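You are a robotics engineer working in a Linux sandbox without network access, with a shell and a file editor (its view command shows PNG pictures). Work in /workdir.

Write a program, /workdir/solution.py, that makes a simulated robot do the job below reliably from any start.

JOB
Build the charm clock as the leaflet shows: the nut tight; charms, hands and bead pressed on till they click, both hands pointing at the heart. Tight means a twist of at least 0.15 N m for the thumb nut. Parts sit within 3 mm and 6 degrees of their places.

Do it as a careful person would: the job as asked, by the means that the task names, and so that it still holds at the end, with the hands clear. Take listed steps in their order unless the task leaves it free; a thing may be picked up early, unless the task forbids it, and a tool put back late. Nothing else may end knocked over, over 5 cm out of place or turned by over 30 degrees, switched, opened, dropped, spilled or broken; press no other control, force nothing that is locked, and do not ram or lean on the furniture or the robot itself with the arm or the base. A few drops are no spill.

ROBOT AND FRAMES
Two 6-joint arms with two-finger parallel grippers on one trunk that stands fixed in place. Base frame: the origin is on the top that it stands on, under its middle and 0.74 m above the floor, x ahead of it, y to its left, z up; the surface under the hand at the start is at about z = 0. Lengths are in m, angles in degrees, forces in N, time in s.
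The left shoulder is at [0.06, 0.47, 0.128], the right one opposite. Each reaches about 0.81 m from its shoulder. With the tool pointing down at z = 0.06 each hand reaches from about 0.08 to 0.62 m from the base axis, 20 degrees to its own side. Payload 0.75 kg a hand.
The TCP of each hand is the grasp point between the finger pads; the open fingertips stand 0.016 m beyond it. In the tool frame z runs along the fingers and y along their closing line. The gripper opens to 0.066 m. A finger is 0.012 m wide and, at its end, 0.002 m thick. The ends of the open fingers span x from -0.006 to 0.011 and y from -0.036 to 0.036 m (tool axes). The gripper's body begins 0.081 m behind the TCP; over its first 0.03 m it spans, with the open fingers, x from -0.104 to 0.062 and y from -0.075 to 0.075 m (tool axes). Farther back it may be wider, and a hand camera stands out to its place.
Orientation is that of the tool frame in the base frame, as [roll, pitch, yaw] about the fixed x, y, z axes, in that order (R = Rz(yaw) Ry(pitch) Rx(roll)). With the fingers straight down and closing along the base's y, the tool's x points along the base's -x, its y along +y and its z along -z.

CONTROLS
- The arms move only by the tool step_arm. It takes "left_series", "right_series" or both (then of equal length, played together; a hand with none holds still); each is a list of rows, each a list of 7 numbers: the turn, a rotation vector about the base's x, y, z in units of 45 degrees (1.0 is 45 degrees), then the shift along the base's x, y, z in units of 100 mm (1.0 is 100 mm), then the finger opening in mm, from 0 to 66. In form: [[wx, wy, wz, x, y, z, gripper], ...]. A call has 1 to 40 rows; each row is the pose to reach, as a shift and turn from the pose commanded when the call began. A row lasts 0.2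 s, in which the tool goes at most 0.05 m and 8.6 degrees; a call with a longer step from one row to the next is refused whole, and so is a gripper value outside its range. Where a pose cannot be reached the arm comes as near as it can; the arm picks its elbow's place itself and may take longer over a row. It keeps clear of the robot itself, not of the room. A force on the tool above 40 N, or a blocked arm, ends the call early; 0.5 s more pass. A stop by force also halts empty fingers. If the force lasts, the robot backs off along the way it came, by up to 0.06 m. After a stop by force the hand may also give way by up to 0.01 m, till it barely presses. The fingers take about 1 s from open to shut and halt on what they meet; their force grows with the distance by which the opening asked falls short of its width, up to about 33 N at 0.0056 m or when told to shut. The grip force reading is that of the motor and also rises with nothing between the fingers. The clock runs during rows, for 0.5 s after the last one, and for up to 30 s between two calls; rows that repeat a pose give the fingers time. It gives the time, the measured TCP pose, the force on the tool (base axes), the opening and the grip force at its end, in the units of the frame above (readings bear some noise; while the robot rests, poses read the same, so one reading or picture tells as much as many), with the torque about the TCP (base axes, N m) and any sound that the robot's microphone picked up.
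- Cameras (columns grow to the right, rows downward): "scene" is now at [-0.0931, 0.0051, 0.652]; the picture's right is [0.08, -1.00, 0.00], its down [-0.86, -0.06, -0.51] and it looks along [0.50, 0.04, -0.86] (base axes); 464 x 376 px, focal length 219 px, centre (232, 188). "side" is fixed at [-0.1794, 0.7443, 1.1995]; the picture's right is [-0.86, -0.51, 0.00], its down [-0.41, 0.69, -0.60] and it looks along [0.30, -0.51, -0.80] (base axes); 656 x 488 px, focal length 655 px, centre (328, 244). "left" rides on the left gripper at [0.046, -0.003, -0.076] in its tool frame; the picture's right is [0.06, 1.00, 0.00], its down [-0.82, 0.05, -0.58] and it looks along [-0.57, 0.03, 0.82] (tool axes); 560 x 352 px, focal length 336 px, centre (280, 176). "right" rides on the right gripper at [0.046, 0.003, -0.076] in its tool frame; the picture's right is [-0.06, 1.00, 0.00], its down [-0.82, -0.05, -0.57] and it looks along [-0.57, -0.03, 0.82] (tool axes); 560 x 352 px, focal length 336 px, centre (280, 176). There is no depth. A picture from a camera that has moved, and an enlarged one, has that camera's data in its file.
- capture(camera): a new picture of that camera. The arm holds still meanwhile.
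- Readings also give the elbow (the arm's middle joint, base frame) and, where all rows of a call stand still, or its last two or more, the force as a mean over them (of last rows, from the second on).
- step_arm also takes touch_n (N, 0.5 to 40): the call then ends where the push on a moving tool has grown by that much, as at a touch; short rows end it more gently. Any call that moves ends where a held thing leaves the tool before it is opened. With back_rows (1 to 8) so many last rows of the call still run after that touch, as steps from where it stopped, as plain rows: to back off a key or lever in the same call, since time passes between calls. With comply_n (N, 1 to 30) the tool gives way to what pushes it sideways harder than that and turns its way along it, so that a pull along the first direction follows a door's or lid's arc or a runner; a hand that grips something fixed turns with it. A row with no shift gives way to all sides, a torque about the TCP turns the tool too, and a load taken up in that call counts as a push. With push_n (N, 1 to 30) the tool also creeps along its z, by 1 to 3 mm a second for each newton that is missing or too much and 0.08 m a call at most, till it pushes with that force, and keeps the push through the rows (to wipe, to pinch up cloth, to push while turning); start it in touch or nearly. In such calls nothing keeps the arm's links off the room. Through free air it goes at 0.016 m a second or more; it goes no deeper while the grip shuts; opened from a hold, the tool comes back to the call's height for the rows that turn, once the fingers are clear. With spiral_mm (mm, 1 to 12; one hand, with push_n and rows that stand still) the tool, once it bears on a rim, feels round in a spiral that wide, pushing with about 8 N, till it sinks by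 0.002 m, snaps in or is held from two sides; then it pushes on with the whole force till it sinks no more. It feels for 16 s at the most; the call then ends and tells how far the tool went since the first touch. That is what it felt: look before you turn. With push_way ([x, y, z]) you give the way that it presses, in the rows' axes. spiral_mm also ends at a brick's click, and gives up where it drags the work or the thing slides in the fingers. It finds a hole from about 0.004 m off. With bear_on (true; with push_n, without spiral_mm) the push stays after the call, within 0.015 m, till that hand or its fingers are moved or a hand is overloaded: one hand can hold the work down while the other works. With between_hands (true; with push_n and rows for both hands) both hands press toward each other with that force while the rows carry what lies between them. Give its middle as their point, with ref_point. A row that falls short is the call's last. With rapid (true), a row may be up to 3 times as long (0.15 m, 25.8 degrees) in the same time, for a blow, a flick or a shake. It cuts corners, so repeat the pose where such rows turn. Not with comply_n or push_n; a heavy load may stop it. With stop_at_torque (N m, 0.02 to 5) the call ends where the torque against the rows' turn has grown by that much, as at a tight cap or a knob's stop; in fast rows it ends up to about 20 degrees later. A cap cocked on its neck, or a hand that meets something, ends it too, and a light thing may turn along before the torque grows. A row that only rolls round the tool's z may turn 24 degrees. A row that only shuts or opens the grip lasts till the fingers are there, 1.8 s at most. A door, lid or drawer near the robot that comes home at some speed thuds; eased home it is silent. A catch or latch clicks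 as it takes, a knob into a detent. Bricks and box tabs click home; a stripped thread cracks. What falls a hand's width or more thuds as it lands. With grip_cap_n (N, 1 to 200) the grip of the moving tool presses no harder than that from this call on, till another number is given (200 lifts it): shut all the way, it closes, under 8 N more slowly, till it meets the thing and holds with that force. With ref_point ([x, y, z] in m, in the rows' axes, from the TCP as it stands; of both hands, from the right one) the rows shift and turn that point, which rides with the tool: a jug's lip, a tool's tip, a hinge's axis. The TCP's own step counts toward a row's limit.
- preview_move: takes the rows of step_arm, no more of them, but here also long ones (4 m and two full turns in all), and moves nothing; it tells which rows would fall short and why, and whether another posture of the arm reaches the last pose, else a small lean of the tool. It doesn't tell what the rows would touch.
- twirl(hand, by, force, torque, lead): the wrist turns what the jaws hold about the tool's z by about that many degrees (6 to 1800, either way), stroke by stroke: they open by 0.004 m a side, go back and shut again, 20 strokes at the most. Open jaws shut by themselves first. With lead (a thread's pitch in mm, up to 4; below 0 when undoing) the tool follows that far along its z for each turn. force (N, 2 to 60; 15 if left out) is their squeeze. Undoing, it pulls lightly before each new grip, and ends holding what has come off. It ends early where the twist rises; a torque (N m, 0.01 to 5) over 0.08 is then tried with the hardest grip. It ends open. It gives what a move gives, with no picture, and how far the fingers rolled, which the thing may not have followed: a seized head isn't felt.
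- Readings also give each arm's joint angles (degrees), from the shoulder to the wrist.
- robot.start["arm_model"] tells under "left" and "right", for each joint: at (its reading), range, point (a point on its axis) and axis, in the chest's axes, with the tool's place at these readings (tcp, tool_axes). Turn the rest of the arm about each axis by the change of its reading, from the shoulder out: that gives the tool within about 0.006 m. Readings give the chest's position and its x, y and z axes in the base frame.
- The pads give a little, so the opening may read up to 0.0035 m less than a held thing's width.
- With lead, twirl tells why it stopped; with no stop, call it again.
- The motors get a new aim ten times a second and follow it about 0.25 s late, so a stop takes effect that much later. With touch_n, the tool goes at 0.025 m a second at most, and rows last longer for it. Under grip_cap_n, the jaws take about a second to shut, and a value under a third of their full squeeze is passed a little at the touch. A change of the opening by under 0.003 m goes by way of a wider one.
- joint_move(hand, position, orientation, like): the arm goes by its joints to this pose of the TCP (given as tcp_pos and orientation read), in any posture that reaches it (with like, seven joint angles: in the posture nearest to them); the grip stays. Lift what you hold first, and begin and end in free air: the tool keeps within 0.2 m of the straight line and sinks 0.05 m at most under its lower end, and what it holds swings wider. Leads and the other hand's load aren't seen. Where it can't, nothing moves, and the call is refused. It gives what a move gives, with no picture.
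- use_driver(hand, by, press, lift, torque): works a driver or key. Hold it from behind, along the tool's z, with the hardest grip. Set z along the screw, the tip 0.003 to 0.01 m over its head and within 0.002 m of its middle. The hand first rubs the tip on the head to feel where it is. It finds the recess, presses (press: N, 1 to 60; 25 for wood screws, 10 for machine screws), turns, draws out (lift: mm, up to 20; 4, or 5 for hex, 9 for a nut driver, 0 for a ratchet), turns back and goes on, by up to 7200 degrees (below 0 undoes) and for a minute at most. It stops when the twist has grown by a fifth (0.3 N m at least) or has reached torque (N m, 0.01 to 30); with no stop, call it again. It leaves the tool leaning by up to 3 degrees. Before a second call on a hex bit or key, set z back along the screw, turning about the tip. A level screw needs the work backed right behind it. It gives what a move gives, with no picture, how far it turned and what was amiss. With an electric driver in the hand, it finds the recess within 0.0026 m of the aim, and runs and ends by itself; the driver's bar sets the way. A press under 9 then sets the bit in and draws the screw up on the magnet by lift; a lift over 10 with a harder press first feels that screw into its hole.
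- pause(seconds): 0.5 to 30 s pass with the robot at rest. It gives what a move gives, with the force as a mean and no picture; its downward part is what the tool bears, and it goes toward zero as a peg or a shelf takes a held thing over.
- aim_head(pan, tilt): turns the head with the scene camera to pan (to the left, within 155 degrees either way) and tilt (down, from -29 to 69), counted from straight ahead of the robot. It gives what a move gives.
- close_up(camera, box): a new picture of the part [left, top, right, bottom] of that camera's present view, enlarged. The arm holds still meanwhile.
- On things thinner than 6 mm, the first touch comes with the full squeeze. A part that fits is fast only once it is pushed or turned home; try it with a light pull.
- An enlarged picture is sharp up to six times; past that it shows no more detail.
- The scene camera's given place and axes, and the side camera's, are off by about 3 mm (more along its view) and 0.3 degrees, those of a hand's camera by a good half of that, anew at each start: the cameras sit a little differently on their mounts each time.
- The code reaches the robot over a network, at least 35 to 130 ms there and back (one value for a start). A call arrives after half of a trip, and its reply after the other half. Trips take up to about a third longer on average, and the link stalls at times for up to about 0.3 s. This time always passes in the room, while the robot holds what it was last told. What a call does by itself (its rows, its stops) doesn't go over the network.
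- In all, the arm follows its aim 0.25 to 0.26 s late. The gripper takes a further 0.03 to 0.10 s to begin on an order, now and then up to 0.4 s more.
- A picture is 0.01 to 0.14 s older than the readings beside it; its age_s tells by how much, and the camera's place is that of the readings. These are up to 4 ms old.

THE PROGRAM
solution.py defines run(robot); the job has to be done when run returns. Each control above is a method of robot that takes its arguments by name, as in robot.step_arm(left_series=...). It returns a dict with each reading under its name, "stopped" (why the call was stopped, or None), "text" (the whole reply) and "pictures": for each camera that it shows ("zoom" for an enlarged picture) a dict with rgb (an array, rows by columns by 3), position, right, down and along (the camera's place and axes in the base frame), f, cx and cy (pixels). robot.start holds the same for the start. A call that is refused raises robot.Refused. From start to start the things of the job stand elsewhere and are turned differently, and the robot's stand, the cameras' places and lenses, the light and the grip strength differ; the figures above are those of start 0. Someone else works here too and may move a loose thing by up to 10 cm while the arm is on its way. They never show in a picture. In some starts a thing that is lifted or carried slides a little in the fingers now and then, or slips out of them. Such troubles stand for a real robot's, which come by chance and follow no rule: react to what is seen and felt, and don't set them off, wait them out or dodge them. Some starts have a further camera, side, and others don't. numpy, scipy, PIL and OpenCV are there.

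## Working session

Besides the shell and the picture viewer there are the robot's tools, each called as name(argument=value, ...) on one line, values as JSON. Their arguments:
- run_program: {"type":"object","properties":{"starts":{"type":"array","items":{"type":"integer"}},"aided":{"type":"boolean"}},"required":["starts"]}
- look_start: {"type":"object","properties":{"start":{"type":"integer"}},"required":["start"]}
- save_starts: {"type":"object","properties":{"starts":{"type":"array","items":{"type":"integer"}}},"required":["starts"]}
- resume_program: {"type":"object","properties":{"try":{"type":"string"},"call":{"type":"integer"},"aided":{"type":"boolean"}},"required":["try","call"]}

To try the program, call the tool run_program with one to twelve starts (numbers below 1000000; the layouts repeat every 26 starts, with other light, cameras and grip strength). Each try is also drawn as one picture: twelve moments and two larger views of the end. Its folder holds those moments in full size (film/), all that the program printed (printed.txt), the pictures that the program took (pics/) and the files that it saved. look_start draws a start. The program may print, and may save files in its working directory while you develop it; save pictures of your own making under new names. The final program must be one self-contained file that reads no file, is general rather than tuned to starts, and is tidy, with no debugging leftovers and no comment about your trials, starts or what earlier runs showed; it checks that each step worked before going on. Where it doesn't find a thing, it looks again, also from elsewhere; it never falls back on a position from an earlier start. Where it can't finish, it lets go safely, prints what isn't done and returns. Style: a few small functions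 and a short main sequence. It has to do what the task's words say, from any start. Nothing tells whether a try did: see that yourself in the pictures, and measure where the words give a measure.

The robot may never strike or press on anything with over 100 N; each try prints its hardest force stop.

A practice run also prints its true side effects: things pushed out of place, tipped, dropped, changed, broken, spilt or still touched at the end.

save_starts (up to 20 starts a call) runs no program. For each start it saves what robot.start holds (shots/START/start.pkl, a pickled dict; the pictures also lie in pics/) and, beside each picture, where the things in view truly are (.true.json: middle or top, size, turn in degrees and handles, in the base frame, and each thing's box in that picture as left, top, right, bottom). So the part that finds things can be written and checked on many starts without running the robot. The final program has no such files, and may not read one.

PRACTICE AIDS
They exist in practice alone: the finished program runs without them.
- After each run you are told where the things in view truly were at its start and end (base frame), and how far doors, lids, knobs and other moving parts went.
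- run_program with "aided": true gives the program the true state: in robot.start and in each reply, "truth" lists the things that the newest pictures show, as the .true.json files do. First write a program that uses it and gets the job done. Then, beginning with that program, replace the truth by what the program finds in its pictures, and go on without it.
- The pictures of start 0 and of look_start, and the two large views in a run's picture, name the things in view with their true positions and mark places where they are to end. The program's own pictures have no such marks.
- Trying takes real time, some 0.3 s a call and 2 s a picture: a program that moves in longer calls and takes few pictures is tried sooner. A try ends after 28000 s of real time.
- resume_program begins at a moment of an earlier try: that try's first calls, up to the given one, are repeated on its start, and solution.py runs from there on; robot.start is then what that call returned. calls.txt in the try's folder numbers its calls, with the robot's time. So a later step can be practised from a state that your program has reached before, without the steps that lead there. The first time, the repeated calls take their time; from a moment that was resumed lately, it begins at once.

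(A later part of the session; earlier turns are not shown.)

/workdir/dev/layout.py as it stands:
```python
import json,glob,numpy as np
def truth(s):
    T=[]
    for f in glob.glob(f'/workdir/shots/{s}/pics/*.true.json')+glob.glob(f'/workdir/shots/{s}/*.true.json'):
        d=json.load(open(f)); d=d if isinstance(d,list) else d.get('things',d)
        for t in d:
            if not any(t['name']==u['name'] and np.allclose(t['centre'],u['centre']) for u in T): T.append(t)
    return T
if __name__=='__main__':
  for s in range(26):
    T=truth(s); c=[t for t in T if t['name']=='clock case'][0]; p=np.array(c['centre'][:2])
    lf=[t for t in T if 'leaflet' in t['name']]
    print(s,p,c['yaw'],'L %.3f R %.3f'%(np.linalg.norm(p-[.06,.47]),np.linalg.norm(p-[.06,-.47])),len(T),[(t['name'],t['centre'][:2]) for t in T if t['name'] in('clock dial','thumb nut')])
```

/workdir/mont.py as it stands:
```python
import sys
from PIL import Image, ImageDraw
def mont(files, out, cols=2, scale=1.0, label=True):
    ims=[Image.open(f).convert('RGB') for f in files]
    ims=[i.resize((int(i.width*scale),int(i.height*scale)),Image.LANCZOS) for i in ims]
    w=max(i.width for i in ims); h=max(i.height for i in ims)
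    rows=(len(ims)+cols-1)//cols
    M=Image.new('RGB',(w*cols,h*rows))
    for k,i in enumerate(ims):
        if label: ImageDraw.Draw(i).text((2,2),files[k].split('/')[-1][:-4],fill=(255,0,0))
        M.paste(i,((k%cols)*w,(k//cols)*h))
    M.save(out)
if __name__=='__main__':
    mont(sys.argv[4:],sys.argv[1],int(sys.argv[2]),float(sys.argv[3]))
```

```bash
cd /workdir && cat runs/026_start55/out.txt | cut -c1-190 | head -150
```

```text
[2|198s]   preview right [ 165.6 -402.4   13.6] 29 rt: row 2 (row 2: the arm would meet the robot's body; short by 0.027 m and 0.0 degre
[4|198s]   preview right [ 166.2 -405.3   13.6] -61 rt: row 1, 2, 3 (row 1: the arm would meet the robot's body; short by 0.033 m and 8.0
[6|198s]   preview right [ 165.4 -405.9   13.6] -14 rt: row 1, 2, 3 (row 1: the arm would meet the robot's body; short by 0.022 m and 1.0
[8|198s]   preview right [ 160.5 -406.2   13.6] -108 rt: row 2, 3, 4 (row 2: the arm would meet the robot's body; short by 0.031 m and 13.
[10|198s]   preview right [ 159.7 -404.7   13.6] -194 rt: row 3, 4, 5 (row 3: the arm would meet the robot's body; short by 0.031 m and 19.
[12|198s]   preview right [ 165.2 -403.4   14.8] -61 rt: row 1, 2, 3 (row 1: the arm would meet the robot's body; short by 0.032 m and 7.0
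[14|198s]   preview right [ 163.3 -405.5   14.8] -14 rt: row 1, 2, 3 (row 1: the arm would meet the robot's body; short by 0.022 m and 1.0
[16|198s]   preview right [ 163.6 -400.4   13.6] -241 rt: row 2, 3, 4 (row 2: the arm would meet the robot's body; short by 0.031 m and 13.
[19|198s] PICK heart right cost 2.3 at [ 171.4 -398.4    0.0] y-151.3 t0.0 heading 29 tilt 12 spin 0
[20|202s]    r cmd[-144.5  423.9 -120.3]74° got[-146.3  418.1 -123.4] z156.9 F[-0.3 -2.6 -0.4] Tz0.01 w66.1 
[21|202s]  clock [202.6  -5.2  -1.3] y12.3 t0.0 d [ 3.4 -6.7 -1.3] lean [ 1.5 -2.4  0.0] share 0.99
[22|206s]    r cmd[ -12.8 -346.6 -102.2]50° got[ -11.6 -342.5  -94.0] z62.9 F[0.1 0.6 1.2] Tz0.04 w40.0 
[23|206s]  sight heart [ 172.0 -401.8    2.1] y-148.8 t0.7 d [ 0.6 -3.4  2.1] share 1.00
[24|207s]    r cmd[  4.6  -4.6 -23.5]3° got[  4.0  -3.4 -23.9] z38.4 F[ 0.4 -0.2  1.7] Tz-0.04 w40.0 
[25|207s]  sight heart [ 172.1 -402.3    2.8] y-149.0 t0.6 d [ 0.1 -0.4  0.7] share 0.99
[26|208s]    r cmd[  0.3  -1.5 -15.3]0° got[  0.9  -1.2 -13.9] z24.3 F[0.0 0.8 2.2] Tz0.02 w40.0 
[27|209s]    r cmd[-0.6 -0.3 -2.8]0° got[-0.8 -0.6 -4.1] z20.2 F[1.2 0.4 1.2] Tz0.03 w40.0 
[28|209s]  sight heart [ 171.7 -402.8    3.2] y-148.4 t0.6 d [-0.4 -0.6  0.4] share 0.97
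[29|210s]    r cmd[0.0 0.0 0.0]0° got[-0.3  0.1 -0.1] z20.0 F[-0.1  0.5  0.9] Tz-0.03 w25.0 
[30|216s]    r cmd[ 92.5 409.5  75.7]161° got[ 92.6 404.5  66.8] z86.8 F[-1.3 -5.3 -1.2] Tz0.01 w25.0 
[31|216s]  held heart [ 1.4  0.2 17.5] d [-0.8  0.2 -0.3] [-2.0 -1.7  1.6] share 0.79
[31|216s]  clock [205.9  -7.9  -0.3] y12.0 t0.0 d [ 3.2 -2.7  1.0] lean [ 1.2 -3.0  0.0] share 0.91
[32|217s]    r cmd[  2.8   0.6 -28.5]4° got[  0.5   2.2 -29.3] z57.1 F[-0.3 -1.0 -1.7] Tz-0.02 w25.0 
[33|218s]    r cmd[ 2.3 -1.6 -1.2]1° got[ 1.9 -0.1 -0.3] z56.8 F[0.4 2.6 0.4] Tz0.02 w25.0 
[34|219s]    r cmd[ 0.4 -1.5 -0.9]0° got[ 1.3 -1.9 -2.3] z54.5 F[ 0.8  2.5 -0.1] Tz0.02 w25.0 
[35|219s]  held heart [ 1.1  0.2 18.0] d [-0.3 -0.0  0.5] [ 0.9 -1.1 -1.0] share 0.93
[35|219s]  follow [206.1  -8.9  -0.4] y11.8 t0.0 d [ 0.3 -1.0 -0.1] share 0.84
[36|220s]    r cmd[-1.8 -1.2  0.0]1° got[-0.9 -2.0  0.8] z55.1 F[ 0.2 -0.7  0.8] Tz0.03 w25.0 
[37|221s]    r cmd[-0.9  0.8  0.0]0° got[-1.4 -0.2  0.1] z55.2 F[ 0.5 -1.8 -0.5] Tz0.01 w25.0 
[38|222s]    r cmd[0.5 1.0 0.0]0° got[0.8 1.1 0.0] z55.2 F[0.6 1.4 0.5] Tz-0.04 w25.0 
[39|222s]  held heart [ 1.4  0.1 17.7] d [ 0.3 -0.1 -0.3] [1.0 1.2 0.0] share 0.85
[39|222s]  follow [206.2  -8.5  -0.1] y11.8 t0.0 d [0.0 0.4 0.3] share 0.89
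[40|223s]    r cmd[-1.0 -0.4  0.0]2° got[-2.6 -2.1  2.4] z57.3 F[-1.4 -4.3 -0.5] Tz0.03 w25.0 
[41|223s]    r cmd[ 1.6  1.8 -1.0]0° got[-0.5  2.8 -1.1] z56.2 F[-1.7 -4.6  0.3] Tz0.04 w25.0 
[42|224s]    r cmd[ 2.1 -1.0  0.0]0° got[ 1.4 -0.5 -0.1] z56.1 F[-2.3 -4.7 -0.5] Tz0.04 w25.0 
[43|224s]  held heart [ 1.0  0.1 17.9] d [-0.4  0.0  0.2] [-0.1 -2.2  0.3] share 0.99
[43|224s]  follow [206.2  -8.9  -0.0] y11.8 t0.0 d [ 0.1 -0.4  0.1] share 0.90
[44|225s]    r cmd[-0.6 -1.5  0.0]2° got[ 1.8 -1.6 -2.4] z53.5 F[0.1 2.7 0.7] Tz-0.02 w25.0 
[45|226s]    r cmd[-2.4  0.1  0.0]1° got[-1.7 -0.5 -5.4] z48.1 F[2.0 7.4 0.0] Tz0.00 w25.0 
[46|227s]    r cmd[-0.7  0.6  0.0]0° got[-0.1  0.0  0.0] z48.1 F[2.6 6.0 0.5] Tz-0.04 w25.0 
[47|227s]  held heart [ 1.7  0.1 17.3] d [ 0.7  0.0 -0.7] [-0.0  2.1 -1.0] share 1.00
[47|227s]  follow [206.3  -9.0  -0.1] y11.7 t0.0 d [ 0.1 -0.1 -0.0] share 0.88
[48|228s]    r cmd[ 0.0  0.0 19.9]0° got[-3.0 -3.4 13.1] z61.0 F[ 1.4  0.9 -2.6] Tz0.06 w25.0 
[49|229s]    r cmd[ 1.6  3.3 -3.2]2° got[-1.2  5.8  6.6] z67.6 F[-0.6 -3.1  0.1] Tz0.05 w25.0 
[50|229s]    r cmd[ 2.8 -2.5 -9.8]1° got[ 2.7  0.2 -0.9] z66.7 F[-0.1 -1.0  2.0] Tz0.01 w25.0 
[51|230s]    r cmd[ 0.1 -2.7 -8.9]1° got[ 1.3 -1.7 -7.7] z59.0 F[0.6 0.4 1.8] Tz-0.04 w25.0 
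[52|230s]  held heart [ 1.1  0.1 18.0] d [-0.6 -0.0  0.7] [-0.2 -0.8  1.2] share 0.91
[52|230s]  follow [205.4 -10.3  -0.5] y11.1 t0.0 d [-0.9 -1.3 -0.4] share 0.87
[53|231s]    r cmd[-2.7 -3.7 -2.5]1° got[-1.8 -4.8 -9.1] z49.6 F[1.7 7.2 0.6] Tz0.01 w25.0 
[54|232s]    r cmd[-0.9  1.0  0.0]1° got[-0.1 -0.1 -0.2] z49.4 F[ 1.5  3.7 -0.2] Tz0.02 w25.0 
[55|233s]    r cmd[-0.8  1.1  0.0]1° got[-0.3  0.0 -1.8] z47.6 F[ 2.5  3.3 -1.2] Tz-0.04 w25.0 snap
[56|233s]  held heart [ 1.7  0.1 17.4] d [ 0.6  0.0 -0.6] [ 0.1  1.3 -1.3] share 0.99
[56|233s]  follow [205.2 -10.8   0.0] y10.6 t0.0 d [-0.2 -0.6  0.5] share 0.90
[57|234s]    r cmd[ 0.0  0.0 20.7]0° got[-4.2 -5.0  7.4] z54.7 F[ 0.8  1.2 -4.7] Tz-0.06 w24.9 
[58|235s]    r cmd[2.3 4.8 0.0]2° got[1.2 4.4 2.9] z57.6 F[ 1.1  1.7 -0.9] Tz-0.03 w24.9 pop
[59|236s]    r cmd[ 1.1  0.4 -1.6]2° got[1.0 2.8 3.0] z60.6 F[-0.7 -1.1 -1.0] Tz0.03 w24.9 
[60|236s]    r cmd[ 0.1 -2.4 -4.6]1° got[ 1.0 -0.7  0.4] z61.0 F[-0.5 -1.3 -0.7] Tz0.04 w24.9 
[61|236s]  held heart [ 1.5  0.1 17.7] d [-0.2  0.0  0.3] [ 0.0 -0.5  2.7] share 0.93
[61|236s]  follow [203.9 -11.5  -0.3] y10.2 t0.0 d [-1.3 -0.7 -0.4] share 0.92
[61|236s]  lower from [ -3.2  -3.4 -14.3] [-1.4 -0.4  2.2]
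[62|237s]    r cmd[-1.9 -2.1 -3.5]1° got[-1.3 -1.6 -1.0] z59.7 F[1.2 3.3 0.9] Tz-0.03 w24.9 
[62|237s]  lowered to [ -1.9  -1.8 -13.2] [-1.0 -0.5  1.8]
[63|239s]    r cmd[0.0 0.0 0.0]0° got[-0.3 -0.9 -0.2] z59.5 F[ 0.2 -0.5 -0.6] Tz0.08 w31.8 
[64|240s]    r cmd[ 0.0  0.0 40.0]0° got[ 0.2 -1.8 29.1] z88.6 F[-0.5  0.6 -3.1] Tz0.02 w31.8 
[65|240s]   TRUTH clock case [195.0  -1.0  37.0] -83.0 0
[65|240s]   TRUTH heart charm [275.0   9.0  40.0] -99.0 25
[65|240s] CHECKPOINT p0 call 65 real 65s
[67|240s] PICK star right cost 0.7 at [ 184.3 -259.2    0.0] y60.1 t0.0 heading 6 tilt 0 spin 72
[69|247s]    r cmd[ -91.4 -260.6  -34.0]176° got[ -91.4 -254.7  -10.7] z77.9 F[-0.3  0.8  1.8] Tz-0.02 w40.9 
[70|247s]  sight star [ 187.6 -264.1   -0.3] y62.3 t0.4 d [ 3.2 -4.9 -0.3] share 0.87
[71|249s]    r cmd[  9.3  -9.9 -40.9]4° got[  9.2 -10.0 -41.2] z36.0 F[-1.2  0.5  1.3] Tz-0.02 w40.9 
[72|249s]  sight star [ 186.3 -265.3    0.8] y62.4 t0.9 d [-1.3 -1.2  1.1] share 0.94
[73|250s]    r cmd[ -1.1  -0.9 -15.3]1° got[ -1.0  -1.1 -14.9] z21.3 F[1.1 0.7 2.2] Tz-0.02 w40.9 
[74|251s]    r cmd[-0.2  0.2 -1.9]0° got[ 0.2  0.4 -2.7] z18.6 F[-0.4  1.4  1.6] Tz-0.03 w40.9 
[75|251s]  sight star [ 186.3 -265.4    0.8] y62.4 t1.0 d [-0.0 -0.1  0.1] share 0.95
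[76|252s]    r cmd[0.0 0.0 0.0]0° got[ 0.0  0.0 -0.1] z18.2 F[0.5 0.0 5.1] Tz-0.04 w24.3 
[77|254s]    r cmd[ 31.0 182.4  78.9]20° got[ 29.4 177.8  71.7] z89.9 F[-1.9 -2.6 -0.3] Tz0.04 w24.3 
[78|254s]  held star [ 2.9  1.9 18.0] d [-0.4  0.5  0.5] [-0.1 -0.7  0.3] share 0.97
[78|254s]  clock [198.0  -9.2   2.5] y10.6 t0.0 d [-5.9  2.3  2.9] lean [ 0.0 -2.6  0.0] share 0.95
[79|256s]    r cmd[ -4.1   6.1 -28.2]2° got[ -2.7  10.1 -23.1] z67.0 F[0.0 0.1 1.5] Tz0.01 w24.3 
[80|256s]    r cmd[-1.4 -4.0 -5.1]1° got[-2.2 -4.5 -7.6] z59.4 F[0.3 1.0 1.0] Tz0.02 w24.3 
[81|257s]    r cmd[0.8 0.5 0.0]0° got[-0.1 -0.1 -0.1] z59.3 F[-0.9 -2.0 -0.3] Tz0.02 w24.3 
[82|257s]  held star [ 2.8  2.0 18.2] d [-0.1  0.1  0.2] [-0.4 -0.4 -0.1] share 0.97
[82|257s]  follow [197.8 -10.4   1.5] y10.6 t0.0 d [-0.2 -1.2 -1.0] share 1.00
[82|257s]  lower from [ 0.4 -0.2 -9.5] [-0.5  0.1 -0.3]
[83|258s]    r cmd[ 0.2 -0.1 -3.5]0° got[-0.4  0.2 -2.4] z56.8 F[-0.6 -0.7  1.3] Tz0.01 w24.3 
[84|259s]    r cmd[ 0.5 -0.2 -3.5]0° got[ 0.6  0.5 -2.1] z54.7 F[0.3 1.2 1.0] Tz0.01 w24.3 
[85|260s]    r cmd[ 0.1 -0.5 -3.5]0° got[ 0.9 -0.9 -2.9] z51.8 F[ 0.0 -0.2  0.3] Tz-0.01 w24.3 
[86|261s]    r cmd[-0.4 -0.0 -3.5]0° got[ 0.0  0.1 -2.6] z49.2 F[0.2 0.5 2.2] Tz0.03 w24.3 
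[87|261s]    r cmd[-0.4 -0.1 -3.5]0° got[ 0.1  0.4 -1.4] z47.8 F[-0.4 -1.3 14.3] Tz0.02 w24.3 snap
[87|261s]  lowered to [-0.8 -0.5  1.9] [-0.1 -0.1  0.0]
[88|262s]    r cmd[ 0.0  0.0 11.0]0° got[-0.8 -1.8  0.2] z48.0 F[-0.4  0.4 -2.1] Tz0.01 w24.3 
[89|264s]    r cmd[0.0 0.0 0.0]0° got[-0.1 -0.3  0.3] z48.3 F[ 0.0 -0.2 -0.5] Tz0.00 w31.2 
[90|265s]    r cmd[ 0.0  0.0 40.0]0° got[-0.5 -1.1 32.8] z81.1 F[ 1.1 -0.1 -3.2] Tz-0.03 w31.2 
[91|265s]   TRUTH clock case [195.0  -3.0  37.0] -83.0 0
[91|265s]   TRUTH star charm [204.0 -78.0  36.0] -137.0 0
[91|265s] CHECKPOINT p1 call 91 real 101s
[93|265s] PICK star right cost 0.1 at [ 320.3 -250.8    0.0] y22.3 t0.0 heading 40 tilt 0 spin 72
[94|267s]    r cmd[ 104.5 -167.9  -26.5]12° got[ 105.9 -164.9  -11.3] z69.8 F[1.1 0.1 0.7] Tz0.00 w40.1 
[95|267s]  sight star [ 324.5 -254.2  -10.6] y26.8 t1.4 d [  4.3  -3.4 -10.6] share 0.82
[96|269s]    r cmd[  6.5  -2.2 -42.9]5° got[  5.1  -0.9 -42.2] z26.8 F[0.3 0.9 1.7] Tz-0.03 w40.1 
[97|270s]    r cmd[ 1.4 -1.3 -3.7]1° got[ 0.1 -1.9 -6.2] z20.6 F[-0.3 -0.8  1.4] Tz0.00 w40.1 
[98|270s]  sight star [ 320.2 -256.4    0.8] y25.5 t1.5 d [-4.3 -2.2 11.4] share 0.98
[99|270s]    r cmd[-3.3 -1.0 -1.1]2° got[-2.1 -1.5 -4.1] z16.5 F[ 1.5  2.1 -0.4] Tz0.02 w40.1 
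[100|271s]    r cmd[-1.2  0.5  0.0]1° got[-0.4 -0.3 -0.3] z16.2 F[ 3.9  2.2 -0.4] Tz0.02 w40.1 
[101|272s]    r cmd[-0.8  0.8  0.0]0° got[-0.5 -0.1  0.3] z16.5 F[3.9 2.3 0.6] Tz0.04 w40.1 
[102|272s]  sight star [ 320.0 -256.0    0.3] y25.4 t1.4 d [-0.2  0.4 -0.5] share 0.97
[103|273s]    r cmd[0.0 0.0 0.0]0° got[-1.4  0.1  0.4] z16.3 F[2.3 1.6 0.6] Tz0.03 w24.3 
[104|276s]    r cmd[-196.1  235.3   80.7]57° got[-195.0  236.6   79.4] z95.7 F[0.2 3.1 1.0] Tz0.01 w24.2 
[105|276s]  held star [ 1.1  1.8 16.4] d [-1.2  0.4  0.9] [-0.4 -0.2 -3.9] share 0.95
[105|276s]  clock [202.2  -7.5  -0.7] y10.9 t0.0 d [ 4.4  2.9 -2.2] lean [ 1.1 -2.5  0.0] share 0.95
[106|278s]    r cmd[  3.1   0.3 -38.3]4° got[  3.6   0.6 -30.8] z64.7 F[0.7 0.1 1.1] Tz-0.03 w24.2 
[107|279s]    r cmd[-0.5 -0.3 -7.5]1° got[-0.3 -0.3 -7.8] z56.9 F[-0.1  0.2  0.9] Tz0.01 w24.2 
[108|279s]  held star [ 1.0  1.8 16.6] d [-0.0  0.0  0.2] [0.2 0.4 0.2] share 0.98
[108|279s]  follow [203.0  -8.1  -0.5] y10.6 t0.0 d [ 0.8 -0.6  0.2] share 0.90
[108|279s]  lower from [ -0.3   0.2 -10.6] [-0.0  0.5  0.1]
[109|280s]    r cmd[-0.2  0.1 -3.5]0° got[-1.5  1.1 -3.7] z52.9 F[-0.6 -0.4  0.2] Tz-0.02 w24.2 
[110|281s]    r cmd[ 0.7 -0.6 -3.5]0° got[ 0.3  0.0 -3.4] z49.5 F[0.3 0.8 1.1] Tz0.01 w24.2 
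[111|282s]    r cmd[ 0.5 -0.6 -3.5]0° got[ 0.0 -0.3 -3.2] z46.3 F[0.2 0.6 2.1] Tz-0.01 w24.2 snap
[111|282s]  lowered to [ 0.9 -0.6 -0.3] [-0.0 -0.1 -0.0]
[112|283s]    r cmd[0.0 0.0 0.0]0° got[ 2.8  0.2 -0.8] z45.5 F[0.7 2.6 8.3] Tz0.01 w31.2 
[113|284s]    r cmd[ 0.0  0.0 40.0]0° got[-1.5 -4.9 24.1] z69.6 F[ 0.2  1.1 -1.8] Tz-0.02 w31.2 
[114|284s]   TRUTH clock case [195.0  -3.0  37.0] -83.0 0
[114|284s]   TRUTH star charm [121.0 -14.0  36.0] -137.0 0
[114|284s] CHECKPOINT p2 call 114 real 129s
[116|284s] PICK star right cost 1.4 at [ 237.1 -312.8    0.0] y11.7 t0.0 heading 30 tilt -10 spin 72
[117|288s]    r cmd[ 101.1 -292.0  -13.8]68° got[  98.0 -286.7    5.1] z74.7 F[ 0.4 -0.1  2.7] Tz-0.09 w40.4 
[118|288s]  sight star [ 239.6 -318.1   -2.2] y14.6 t0.5 d [ 2.5 -5.3 -2.2] share 0.94
[119|289s]    r cmd[ 10.5  -7.4 -38.6]3° got[ 11.4  -7.6 -38.6] z35.6 F[0.2 1.0 0.9] Tz0.07 w40.4 
[120|290s]    r cmd[-0.9  0.2 -3.0]0° got[-0.6 -0.2 -3.6] z32.0 F[ 0.9 -0.6  1.6] Tz-0.03 w40.4 
[121|290s]  sight star [ 237.9 -317.8   -1.1] y14.6 t1.0 d [-1.7  0.3  1.1] share 0.96
[122|291s]    r cmd[ -2.3   1.0 -11.5]1° got[ -2.7   1.0 -10.5] z21.1 F[ 1.1 -1.1  1.4] Tz-0.02 w40.4 
[123|292s]    r cmd[ 0.4  0.1 -2.4]0° got[ 0.3  0.4 -3.1] z18.0 F[ 0.7 -0.7  1.6] Tz-0.05 w40.4 
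[124|292s]  sight star [ 238.3 -318.5   -0.7] y14.5 t1.1 d [ 0.4 -0.7  0.4] share 0.99
[125|293s]    r cmd[0.0 0.0 0.0]0° got[-0.7  0.9 -0.6] z17.5 F[ 1.1 -0.1  5.1] Tz0.06 w24.4 
[126|297s]    r cmd[-47.7 383.6  80.7]67° got[-45.1 383.9  78.2] z95.7 F[0.4 0.4 1.4] Tz0.02 w24.3 
[127|297s]  held star [ 3.4  1.8 18.5] d [-0.5  0.4  0.2] [-0.3  0.9 -0.5] share 0.94
[127|297s]  clock [206.3 -11.2  -1.9] y10.6 t0.0 d [ 3.3 -3.1 -1.3] lean [ 1.2 -2.2  0.0] share 1.00
[128|299s]    r cmd[  0.3  -3.9 -37.0]2° got[ -1.4  -5.3 -42.9] z52.5 F[1.1 1.8 5.8] Tz-0.02 w24.4 
[129|300s]    r cmd[1.8 1.4 0.0]1° got[ 0.1  1.4 -0.8] z51.7 F[0.0 1.3 1.0] Tz0.02 w24.4 
[130|300s]    r cmd[ 1.7 -0.0  0.0]0° got[ 0.4  0.4 -0.5] z51.2 F[0.9 3.5 0.4] Tz0.01 w24.4 
[131|300s]  held star [ 3.4  1.8 18.7] d [-0.0 -0.0  0.1] [-0.7 -0.6 -0.2] share 1.00
[131|300s]  follow [206.3 -11.5  -2.1] y10.7 t0.0 d [ 0.0 -0.2 -0.2] share 0.99
[131|300s]  lower from [ 0.0 -0.3 -3.9] [-0.6 -0.8 -0.3]
[132|302s]    r cmd[ 0.0 -0.2 -3.5]1° got[-0.8  0.4  0.1] z50.9 F[-0.8  2.8  1.1] Tz0.01 w24.4 
[133|302s]    r cmd[ 0.5 -0.4 -3.5]0° got[ 0.2 -0.1 -3.0] z47.9 F[-0.7  2.4  1.6] Tz-0.02 w24.4 
[134|303s]    r cmd[ 0.4 -0.4 -3.5]0° got[-0.1  0.2 -0.5] z47.4 F[-0.2  3.7  1.4] Tz-0.04 w24.4 snap
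[134|303s]  lowered to [ 0.7 -0.8 -0.5] [-0.8 -0.1 -0.1]
[135|304s]    r cmd[0.0 0.0 0.0]0° got[ 0.4 -1.8 -1.8] z45.6 F[-0.4 -2.6  1.3] Tz-0.02 w31.4 
[136|305s]    r cmd[ 0.0  0.0 40.0]0° got[-0.5 -1.8 20.0] z65.6 F[-0.1  1.0 -1.9] Tz0.02 w31.4 
```

```bash
cd /workdir && ls runs/026_start55/ov | tr '\n' ' '; cat dev/base.py | head -60; cat dev/an.py
```

```text
0021.jpg 0023.jpg 0025.jpg 0028.jpg 0031.jpg 0035.jpg 0039.jpg 0043.jpg 0047.jpg 0052.jpg 0056.jpg 0061.jpg 0070.jpg 0072.jpg 0075.jpg 0078.jpg 0082.jpg 0095.jpg 0098.jpg 0102.jpg 0105.jpg 0108.jpg 0118.jpg 0121.jpg 0124.jpg 0127.jpg 0131.jpg 0141.jpg 0143.jpg 0145.jpg 0148.jpg 0151.jpg import numpy as np, pickle, os, sys, time
from scipy.spatial.transform import Rotation as Rot
np.set_printoptions(precision=4, suppress=True, linewidth=160)
SH={'left':np.array([0.06,0.47,0.128]),'right':np.array([0.06,-0.47,0.128])}
def proj(c, p):
    d = np.array(p) - c['position']
    z = d @ c['along']
    return np.stack([c['cx'] + c['f']*(d@c['right'])/z, c['cy'] + c['f']*(d@c['down'])/z],-1)
def down(yaw, tilt=0):
    return Rot.from_euler('z', yaw, degrees=True)*Rot.from_euler('y', -tilt, degrees=True)*Rot.from_euler('xyz',[180,0,180],degrees=True)
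class Log:
    def __init__(s, robot):
        s.robot=robot; s.last=robot.start; s.log=[]; s.start=robot.start; s.Refused=robot.Refused; s.n=0
    def __getattr__(s, name):
        def f(**kw):
            s.n+=1
            r=getattr(s.robot,name)(**kw)
            if 'left_tcp_pos' in r: s.last=r
            e={k:v for k,v in r.items() if k!='pictures'}
            e['pictures']={k:{a:b for a,b in v.items() if a!='rgb'} for k,v in r.get('pictures',{}).items()}
            s.log.append((s.n,name,kw,e,{k:v for k,v in s.last.items() if k not in('pictures','text','truth')}))
            return r
        return f
    def save(s): pickle.dump(s.log,open('log.pkl','wb'))
class Arm:
    def __init__(s, robot, h):
        s.robot, s.h = robot, h; s.g=robot.last[h+'_width']*1000; s.g=min(66,s.g)
    @property
    def p(s): return np.array(s.robot.last[s.h+'_tcp_pos'])
    @property
    def R(s): return Rot.from_euler('xyz', s.robot.last[s.h+'_orientation'], degrees=True)
    def rel(s, d, w=(0,0,0), g=None, step=0.04, hold=1, say=True, **kw):
        g = s.g if g is None else g
        d=np.array(d,float); w=np.array(w,float)
        n = int(max(1, np.ceil(np.linalg.norm(d)/step), np.ceil(np.degrees(np.linalg.norm(w))/8)))
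        rows = [list(np.degrees(w)/45*i/n)+list(d*10*i/n)+[g] for i in range(1,n+1)]
        r = s.robot.step_arm(**{s.h+'_series': rows+[rows[-1]]*hold}, **kw)
        s.g=g
        if say: s.say(r)
        return r
    def say(s,r):
        h=s.h
        print(s.robot.n, h, 't',r['t'], r[h+'_tcp_pos'], r[h+'_orientation'], 'F',r[h+'_wrist_force'],'T',r[h+'_wrist_torque'],'w',r[h+'_width'],r[h+'_grasp_force'], r['stopped'], {k:v for k,v in r.items() if not k.startswith(('left','right','chest','head')) and k not in('t','text','pictures','stopped','truth')})
    def go(s, p, R, g=None, it=1, **kw):
        for i in range(it):
            r=s.rel(np.array(p)-s.p, (R*s.R.inv()).as_rotvec(), g, **kw)
        return r
    def cam(s): return s.robot.capture(camera=s.h)['pictures'][s.h]
def zoom(robot, cam, c, p, z):
    u=proj(c,p); H,W=c['rgb'].shape[:2]; w,h=W/z,H/z
    x=int(np.clip(u[0]-w/2,0,W-w)); y=int(np.clip(u[1]-h/2,0,H-h))
    return robot.close_up(camera=cam, box=[x,y,int(x+w),int(y+h)])['pictures']['zoom']
def viewpose(target, yaw, tilt, dist, v=110):
    R=down(yaw,tilt)
    ray=np.array([-0.57,0,0.82])+ (v-176)/336*np.array([-0.82,0,-0.57]); ray/=np.linalg.norm(ray)
    return np.array(target)-R.apply(np.array([0.046,0,-0.076])+dist*ray), R
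J6=[0,1,3,4,5,6]
class Kin:
    def __init__(s, start, h):
        m=start['arm_model'][h]; o=np.array(start['chest position'])
import pickle,json,glob,numpy as np,cv2,os
from PIL import Image, ImageDraw
from scipy.spatial.transform import Rotation as Rot
from scipy.optimize import least_squares
np.set_printoptions(precision=4, suppress=True, linewidth=170)
def last(k=-1): return sorted(glob.glob('/workdir/runs/*'))[k]
def loadpic(f):
    c={k:(np.array(v) if isinstance(v,list) else v) for k,v in json.load(open(f[:-4]+'.json')).items()}
    c['rgb']=np.array(Image.open(f).convert('RGB')); return c
def pics(D, kinds=('capture','close_up')):
    log=pickle.load(open(D+'/log.pkl','rb'))
    fs=[f for f in sorted(glob.glob(D+'/pics/*.png')) if not os.path.basename(f).startswith('000')]
    es=[e for e in log if e[1] in ('capture','close_up')]
    assert len(fs)==len(es),(len(fs),len(es))
    out=[]
    for f,e in zip(fs,es):
        c=loadpic(f); c['cam']=e[2]['camera']; c['state']=e[4]; c['file']=f; c['kind']=e[1]; c['truth']=e[3].get('truth'); c['n']=e[0]; out.append(c)
    return out
def camR(c):
    M=np.stack([c['right'],c['down'],c['along']],1); return Rot.from_matrix(M).as_matrix()
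def pr(c,P,R=None,t=None):
    R=camR(c) if R is None else R; t=c['position'] if t is None else t
    d=(np.asarray(P)-t)@R
    return np.stack([c['cx']+c['f']*d[...,0]/d[...,2],c['cy']+c['f']*d[...,1]/d[...,2]],-1)
def overlay(view, items, k=2, crop=None):
    import clock as C
    im=cv2.resize((np.clip(view.rgb,0,1)*255).astype(np.uint8),None,fx=k,fy=k,interpolation=cv2.INTER_CUBIC)
    for solids,T,col in items:
        P,n,c=C.outline(view,solids,T)
        for u in view.project(C.carry(T,P)):
            cv2.circle(im,tuple(np.round(((u+0.5)*k-0.5)*16).astype(int)),14,col,-1,cv2.LINE_AA,4)
    return im
def sheet(ims,cols,out='/tmp/m.png',labels=None):
    h=max(i.shape[0] for i in ims); w=max(i.shape[1] for i in ims); rows=(len(ims)+cols-1)//cols
    M=np.zeros((rows*h,cols*w,3),np.uint8)
    for k,i in enumerate(ims):
        i=np.ascontiguousarray(i)
        if labels: cv2.putText(i,str(labels[k]),(3,14),0,0.45,(255,0,0),1,cv2.LINE_AA)
        M[k//cols*h:k//cols*h+i.shape[0],k%cols*w:k%cols*w+i.shape[1]]=i
    Image.fromarray(M).save(out)
```

```bash
cd /workdir && tail -n +151 runs/026_start55/out.txt | cut -c1-190 | head -50; python3 mont.py /tmp/m.png 2 0.8 runs/026_start55/ov/0047.jpg runs/026_start55/ov/0131.jpg runs/026_start55/ov/0148.jpg runs/026_start55/ov/0151.jpg
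```

```text
[137|305s]   TRUTH clock case [195.0  -3.0  37.0] -83.0 0
[137|305s]   TRUTH star charm [184.0  70.0  36.0] 151.0 0
[137|305s] CHECKPOINT p3 call 137 real 158s
[139|305s] PICK blue flower right cost 1.9 at [ 264.7 -251.7    0.0] y49.7 t0.0 heading 32 tilt 0 spin 72
[140|310s]    r cmd[  68.4 -311.2  -11.0]68° got[  71.5 -308.1   16.5] z82.1 F[ 0.4 -0.5  2.2] Tz-0.04 w41.5 
[141|310s]  sight blue flower [ 264.1 -256.7   -0.8] y52.6 t0.2 d [-0.6 -5.0 -0.8] share 0.99
[142|312s]    r cmd[  1.1  -4.5 -45.8]4° got[  1.2  -4.0 -46.3] z35.3 F[0.5 0.3 2.1] Tz0.01 w41.5 
[143|312s]  sight blue flower [ 263.5 -256.4    0.5] y52.8 t0.6 d [-0.6  0.3  1.3] share 1.00
[144|312s]    r cmd[ -0.7   0.3 -14.4]1° got[ -0.9  -0.1 -14.9] z20.2 F[ 0.4 -0.6  1.3] Tz0.05 w41.5 
[145|312s]  sight blue flower [ 263.5 -256.4   -0.1] y52.8 t1.4 d [-0.0 -0.1 -0.6] share 0.98
[146|314s]    r cmd[0.0 0.0 0.0]0° got[-0.8  0.0 -0.8] z18.8 F[ 0.0 -1.1  2.1] Tz0.00 w26.2 
[147|316s]    r cmd[ 11.6 221.2  78.8]30° got[  9.2 219.2  72.1] z90.9 F[-1.8 -4.2  0.2] Tz0.04 w26.2 
[148|316s]  held blue flower [ 1.4 -1.0 18.5] d [-1.3 -0.1 -1.1] [ 0.8 -0.6  0.7] share 0.95
[148|316s]  clock [200.3 -15.0   0.5] y10.3 t0.0 d [-6.0 -3.5  2.6] lean [ 0.7 -2.5  0.0] share 0.87
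[149|318s]    r cmd[ -4.8  -2.8 -30.4]1° got[ -4.3   0.9 -24.4] z66.5 F[0.7 0.5 2.2] Tz-0.03 w26.2 
[150|319s]    r cmd[-0.5 -3.7 -5.9]0° got[-0.9 -4.1 -8.4] z58.1 F[0.1 1.9 0.6] Tz0.02 w26.2 
[151|319s]  held blue flower [ 1.5 -0.9 18.4] d [ 0.1  0.1 -0.1] [-0.7  0.0 -0.2] share 0.89
[151|319s]  follow [200.3 -15.0   0.5] y10.3 t0.0 d [0.0 0.0 0.0] share 0.61
Traceback (most recent call last):
  File "/workdir/dev/rig.py", line 75, in run
    try: f(R)
         ~^^^
  File "solution.py", line 7, in run
    C.press_fit(b,kind,place)
    ~~~~~~~~~~~^^^^^^^^^^^^^^
  File "/workdir/dev/clock.py", line 1078, in press_fit
    press_on(bench, plan, held, place)
    ~~~~~~~~^^^^^^^^^^^^^^^^^^^^^^^^^^
  File "/workdir/dev/clock.py", line 1040, in press_on
    held = line_up(bench, plan, held, place, entry)
  File "/workdir/dev/clock.py", line 1026, in line_up
    raise Trouble("the clock is not where it was")
clock.Trouble: the clock is not where it was
[151|319s] END real 178s
```

View /tmp/m.png

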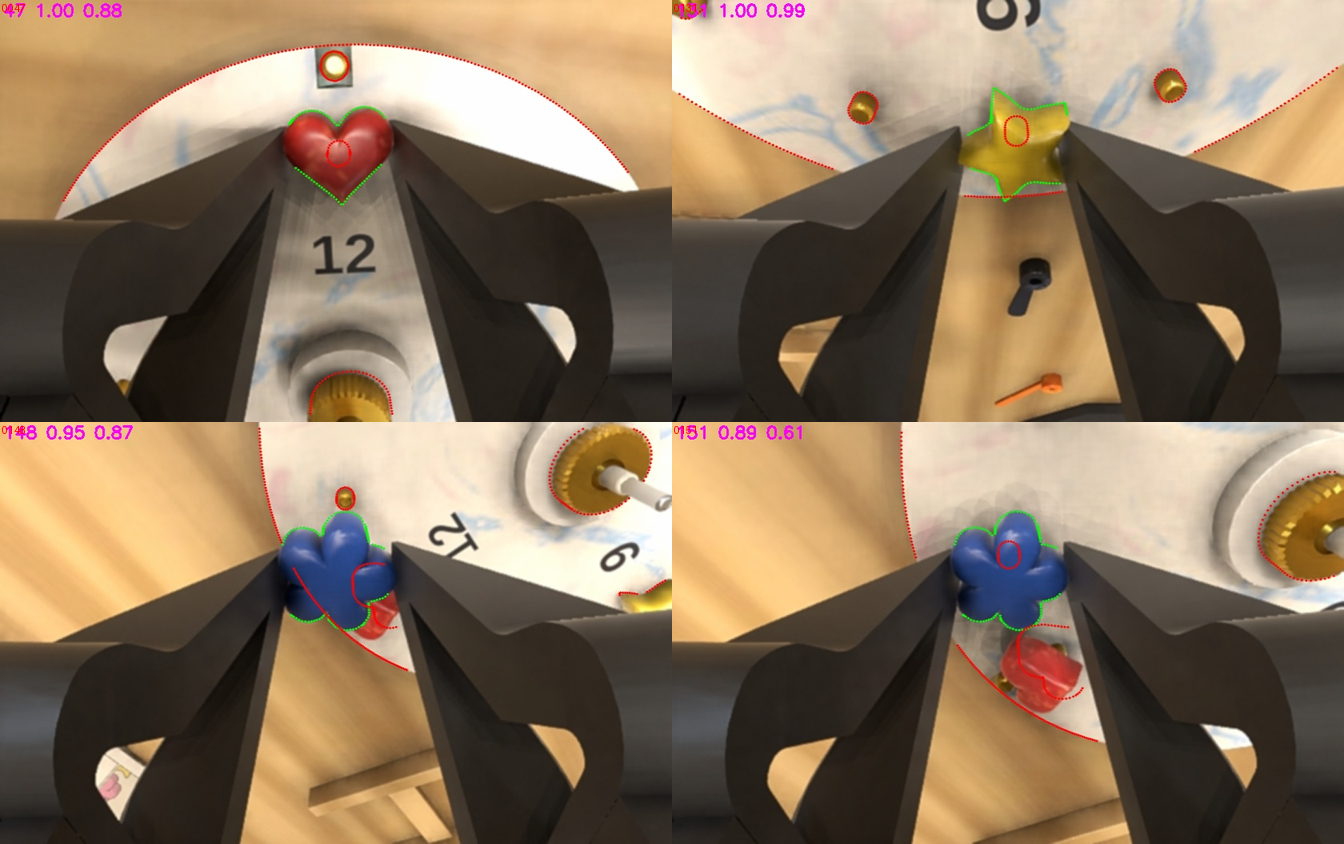

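```bash
cd /workdir && python3 - <<'E'
import pickle,glob,collections
c=collections.Counter(); keys=collections.Counter(); st=collections.Counter()
for f in glob.glob('runs/*/log.pkl'):
    try: L=pickle.load(open(f,'rb'))
    except Exception as e: continue
    for n,name,kw,e,last in L:
        if e.get('heard'): c[repr(e['heard'])]+=1
        if e.get('stopped'): st[str(e['stopped'])[:70]]+=1
        for k in e:
            if not k.startswith(('left_','right_','chest','head')): keys[k]+=1
print(c); print(keys); print(st.most_common(12))
E
python3 dev/layout.py | cut -c1-150
```

```text
Counter({"'snap'": 5, "'pop'": 1})
Counter({'stopped': 1671, 'text': 1671, 'pictures': 1671, 'truth': 1358, 't': 1051, "left joints allow a turn about the tool's z of": 521, "right joints allow a turn about the tool's z of": 472, 'taken': 354, 'stops so far': 74, 'right hand out of reach, approached as far as the arm can': 61, 'right hand would fall short': 50, 'every row is in reach': 45, '3.24 times; it has an f, cx and cy of its own': 13, 'left hand out of reach, approached as far as the arm can': 9, '1.80 times; it has an f, cx and cy of its own': 9, '3.01 times; it has an f, cx and cy of its own': 8, '3.25 times; it has an f, cx and cy of its own': 6, 'heard': 6, '2.98 times; it has an f, cx and cy of its own': 6, '2.76 times; it has an f, cx and cy of its own': 6, '2.74 times; it has an f, cx and cy of its own': 6, '2.96 times; it has an f, cx and cy of its own': 6, '3.16 times; it has an f, cx and cy of its own': 6, '3.50 times; it has an f, cx and cy of its own': 6, '3.48 times; it has an f, cx and cy of its own': 6, '2.87 times; it has an f, cx and cy of its own': 6, '2.91 times; it has an f, cx and cy of its own': 6, '3.45 times; it has an f, cx and cy of its own': 6, '5.97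 times; it has an f, cx and cy of its own': 5, '4.00 times; it has an f, cx and cy of its own': 5, '5.95 times; it has an f, cx and cy of its own': 4, '5.37 times; it has an f, cx and cy of its own': 4, 'fingers rolled': 4, 'strokes': 4, '5.59 times; it has an f, cx and cy of its own': 3, '5.87 times; it has an f, cx and cy of its own': 3, '4.09 times; it has an f, cx and cy of its own': 3, 'stopped in row 1 (right hand)': 3, '4.99 times; it has an f, cx and cy of its own': 3, '5.08 times; it has an f, cx and cy of its own': 3, '3.32 times; it has an f, cx and cy of its own': 3, '3.36 times; it has an f, cx and cy of its own': 3, '5.53 times; it has an f, cx and cy of its own': 2, 'stopped in row 6 (right hand)': 2, '5.73 times; it has an f, cx and cy of its own': 2, '4.04 times; it has an f, cx and cy of its own': 2, '4.69 times; it has an f, cx and cy of its own': 2, '5.10 times; it has an f, cx and cy of its own': 2, '2.50 times; it has an f, cx and cy of its own': 2, '2.00 times; it has an f, cx and cy of its own': 2, '1.50 times; it has an f, cx and cy of its own': 2, 'stopped in row 8 (left hand)': 2, '5.52 times; it has an f, cx and cy of its own': 2, '4.88 times; it has an f, cx and cy of its own': 2, '4.94 times; it has an f, cx and cy of its own': 2, '3.68 times; it has an f, cx and cy of its own': 1, 'stopped in row 5 (right hand)': 1, '5.45 times; it has an f, cx and cy of its own': 1, '4.07 times; it has an f, cx and cy of its own': 1, '3.11 times; it has an f, cx and cy of its own': 1, 'stopped in row 2 (right hand)': 1, '3.33 times; it has an f, cx and cy of its own': 1, '3.41 times; it has an f, cx and cy of its own': 1, '3.57 times; it has an f, cx and cy of its own': 1, '5.66 times; it has an f, cx and cy of its own': 1, '5.27 times; it has an f, cx and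 cy of its own': 1, '5.21 times; it has an f, cx and cy of its own': 1, 'stopped in row 16 (left hand)': 1, 'stopped in row 15 (left hand)': 1, 'the left tool went since the first touch': 1, '3.93 times; it has an f, cx and cy of its own': 1, 'stopped in row 4 (left hand)': 1, '3.65 times; it has an f, cx and cy of its own': 1, '3.29 times; it has an f, cx and cy of its own': 1, 'stopped in row 11 (left hand)': 1, '3.90 times; it has an f, cx and cy of its own': 1})
[('stopped in row 1 (right hand): the arm was blocked; the commanded pose', 3), ('stopped in row 6 (right hand): the force on the tool changed by as muc', 2), ('stopped in row 8 (left hand): the force on the tool changed by as much', 2), ('the jaws are shut, and hold nothing', 2), ('stopped in row 5 (right hand): the force on the tool changed by as muc', 1), ('stopped in row 2 (right hand): the arm was blocked; the commanded pose', 1), ('stopped in row 16 (left hand): the torque grew by the amount asked; th', 1), ('stopped in row 15 (left hand): the force on the tool changed by as muc', 1), ('stopped in row 4 (left hand): the force on the tool changed by as much', 1), ('the grip shut on nothing', 1), ('stopped in row 11 (left hand): the torque grew by the amount asked; th', 1), ('the twist at the wrist rose to the torque asked for', 1)]
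0 [0.332 0.007] -88.0 L 0.537 R 0.549 16 [('clock dial', [0.426, 0.399]), ('thumb nut', [0.11, 0.134])]
1 [0.281 0.035] -165.0 L 0.488 R 0.551 16 [('clock dial', [0.271, 0.45])]
2 [ 0.343 -0.039] -89.0 L 0.582 R 0.516 16 [('clock dial', [0.265, 0.302]), ('thumb nut', [0.245, -0.267])]
3 [ 0.205 -0.023] -88.0 L 0.514 R 0.470 16 [('clock dial', [0.343, 0.289]), ('thumb nut', [0.111, 0.172])]
4 [0.336 0.017] -86.0 L 0.530 R 0.560 16 [('clock dial', [0.49, 0.285]), ('thumb nut', [0.254, 0.157])]
5 [ 0.339 -0.013] -91.0 L 0.558 R 0.535 16 [('clock dial', [0.291, 0.347]), ('thumb nut', [0.177, 0.126])]
6 [ 0.343 -0.015] -95.0 L 0.562 R 0.536 16 [('clock dial', [0.435, 0.365]), ('thumb nut', [0.489, 0.101])]
7 [0.272 0.102] 120.0 L 0.425 R 0.610 16 [('clock dial', [0.376, 0.402]), ('thumb nut', [0.458, 0.007])]
8 [0.437 0.002] 5.0 L 0.601 R 0.604 16 [('clock dial', [0.218, 0.298]), ('thumb nut', [0.199, 0.062])]
9 [ 0.342 -0.05 ] -93.0 L 0.592 R 0.506 16 [('clock dial', [0.378, 0.291]), ('thumb nut', [0.512, 0.085])]
10 [ 0.236 -0.007] -16.0 L 0.508 R 0.495 16 [('clock dial', [0.499, 0.275]), ('thumb nut', [0.407, 0.289])]
11 [ 0.335 -0.003] -100.0 L 0.547 R 0.542 16 [('clock dial', [0.244, 0.305]), ('thumb nut', [0.517, -0.105])]
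12 [0.326 0.03 ] -85.0 L 0.514 R 0.566 16 [('clock dial', [0.184, 0.283]), ('thumb nut', [0.409, 0.191])]
13 [0.228 0.03 ] 88.0 L 0.471 R 0.527 16 [('clock dial', [0.225, 0.335]), ('thumb nut', [0.051, 0.29])]
14 [0.256 0.006] -98.0 L 0.504 R 0.515 16 [('clock dial', [0.127, 0.287]), ('thumb nut', [0.403, 0.014])]
15 [ 0.336 -0.042] -94.0 L 0.582 R 0.509 16 [('clock dial', [0.204, 0.269]), ('thumb nut', [0.473, 0.129])]
16 [ 0.308 -0.083] -95.0 L 0.606 R 0.460 16 [('clock dial', [0.222, 0.274]), ('thumb nut', [0.139, -0.026])]
17 [ 0.366 -0.049] -88.0 L 0.602 R 0.520 16 [('clock dial', [0.391, 0.29]), ('thumb nut', [0.189, 0.231])]
18 [0.183 0.202] -154.0 L 0.295 R 0.683 16 [('clock dial', [0.297, 0.591]), ('thumb nut', [0.43, 0.29])]
19 [0.268 0.018] -91.0 L 0.498 R 0.530 16 [('clock dial', [0.349, 0.412]), ('thumb nut', [0.273, 0.15])]
20 [ 0.395 -0.015] -91.0 L 0.589 R 0.565 16 [('clock dial', [0.314, 0.274]), ('thumb nut', [0.47, 0.358])]
21 [0.199 0.023] 63.0 L 0.468 R 0.512 16 [('clock dial', [0.483, 0.37]), ('thumb nut', [0.252, -0.243])]
22 [ 0.321 -0.059] -86.0 L 0.590 R 0.487 16 [('clock dial', [0.29, 0.363]), ('thumb nut', [0.361, 0.208])]
23 [ 0.406 -0.024] -93.0 L 0.603 R 0.564 16 [('clock dial', [0.182, 0.261]), ('thumb nut', [0.553, 0.163])]
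24 [0.31  0.071] 88.0 L 0.471 R 0.596 16 [('clock dial', [0.325, 0.422]), ('thumb nut', [0.467, 0.003])]
25 [ 0.34  -0.023] -83.0 L 0.567 R 0.527 16 [('clock dial', [0.211, 0.275]), ('thumb nut', [0.34, 0.121])]
```

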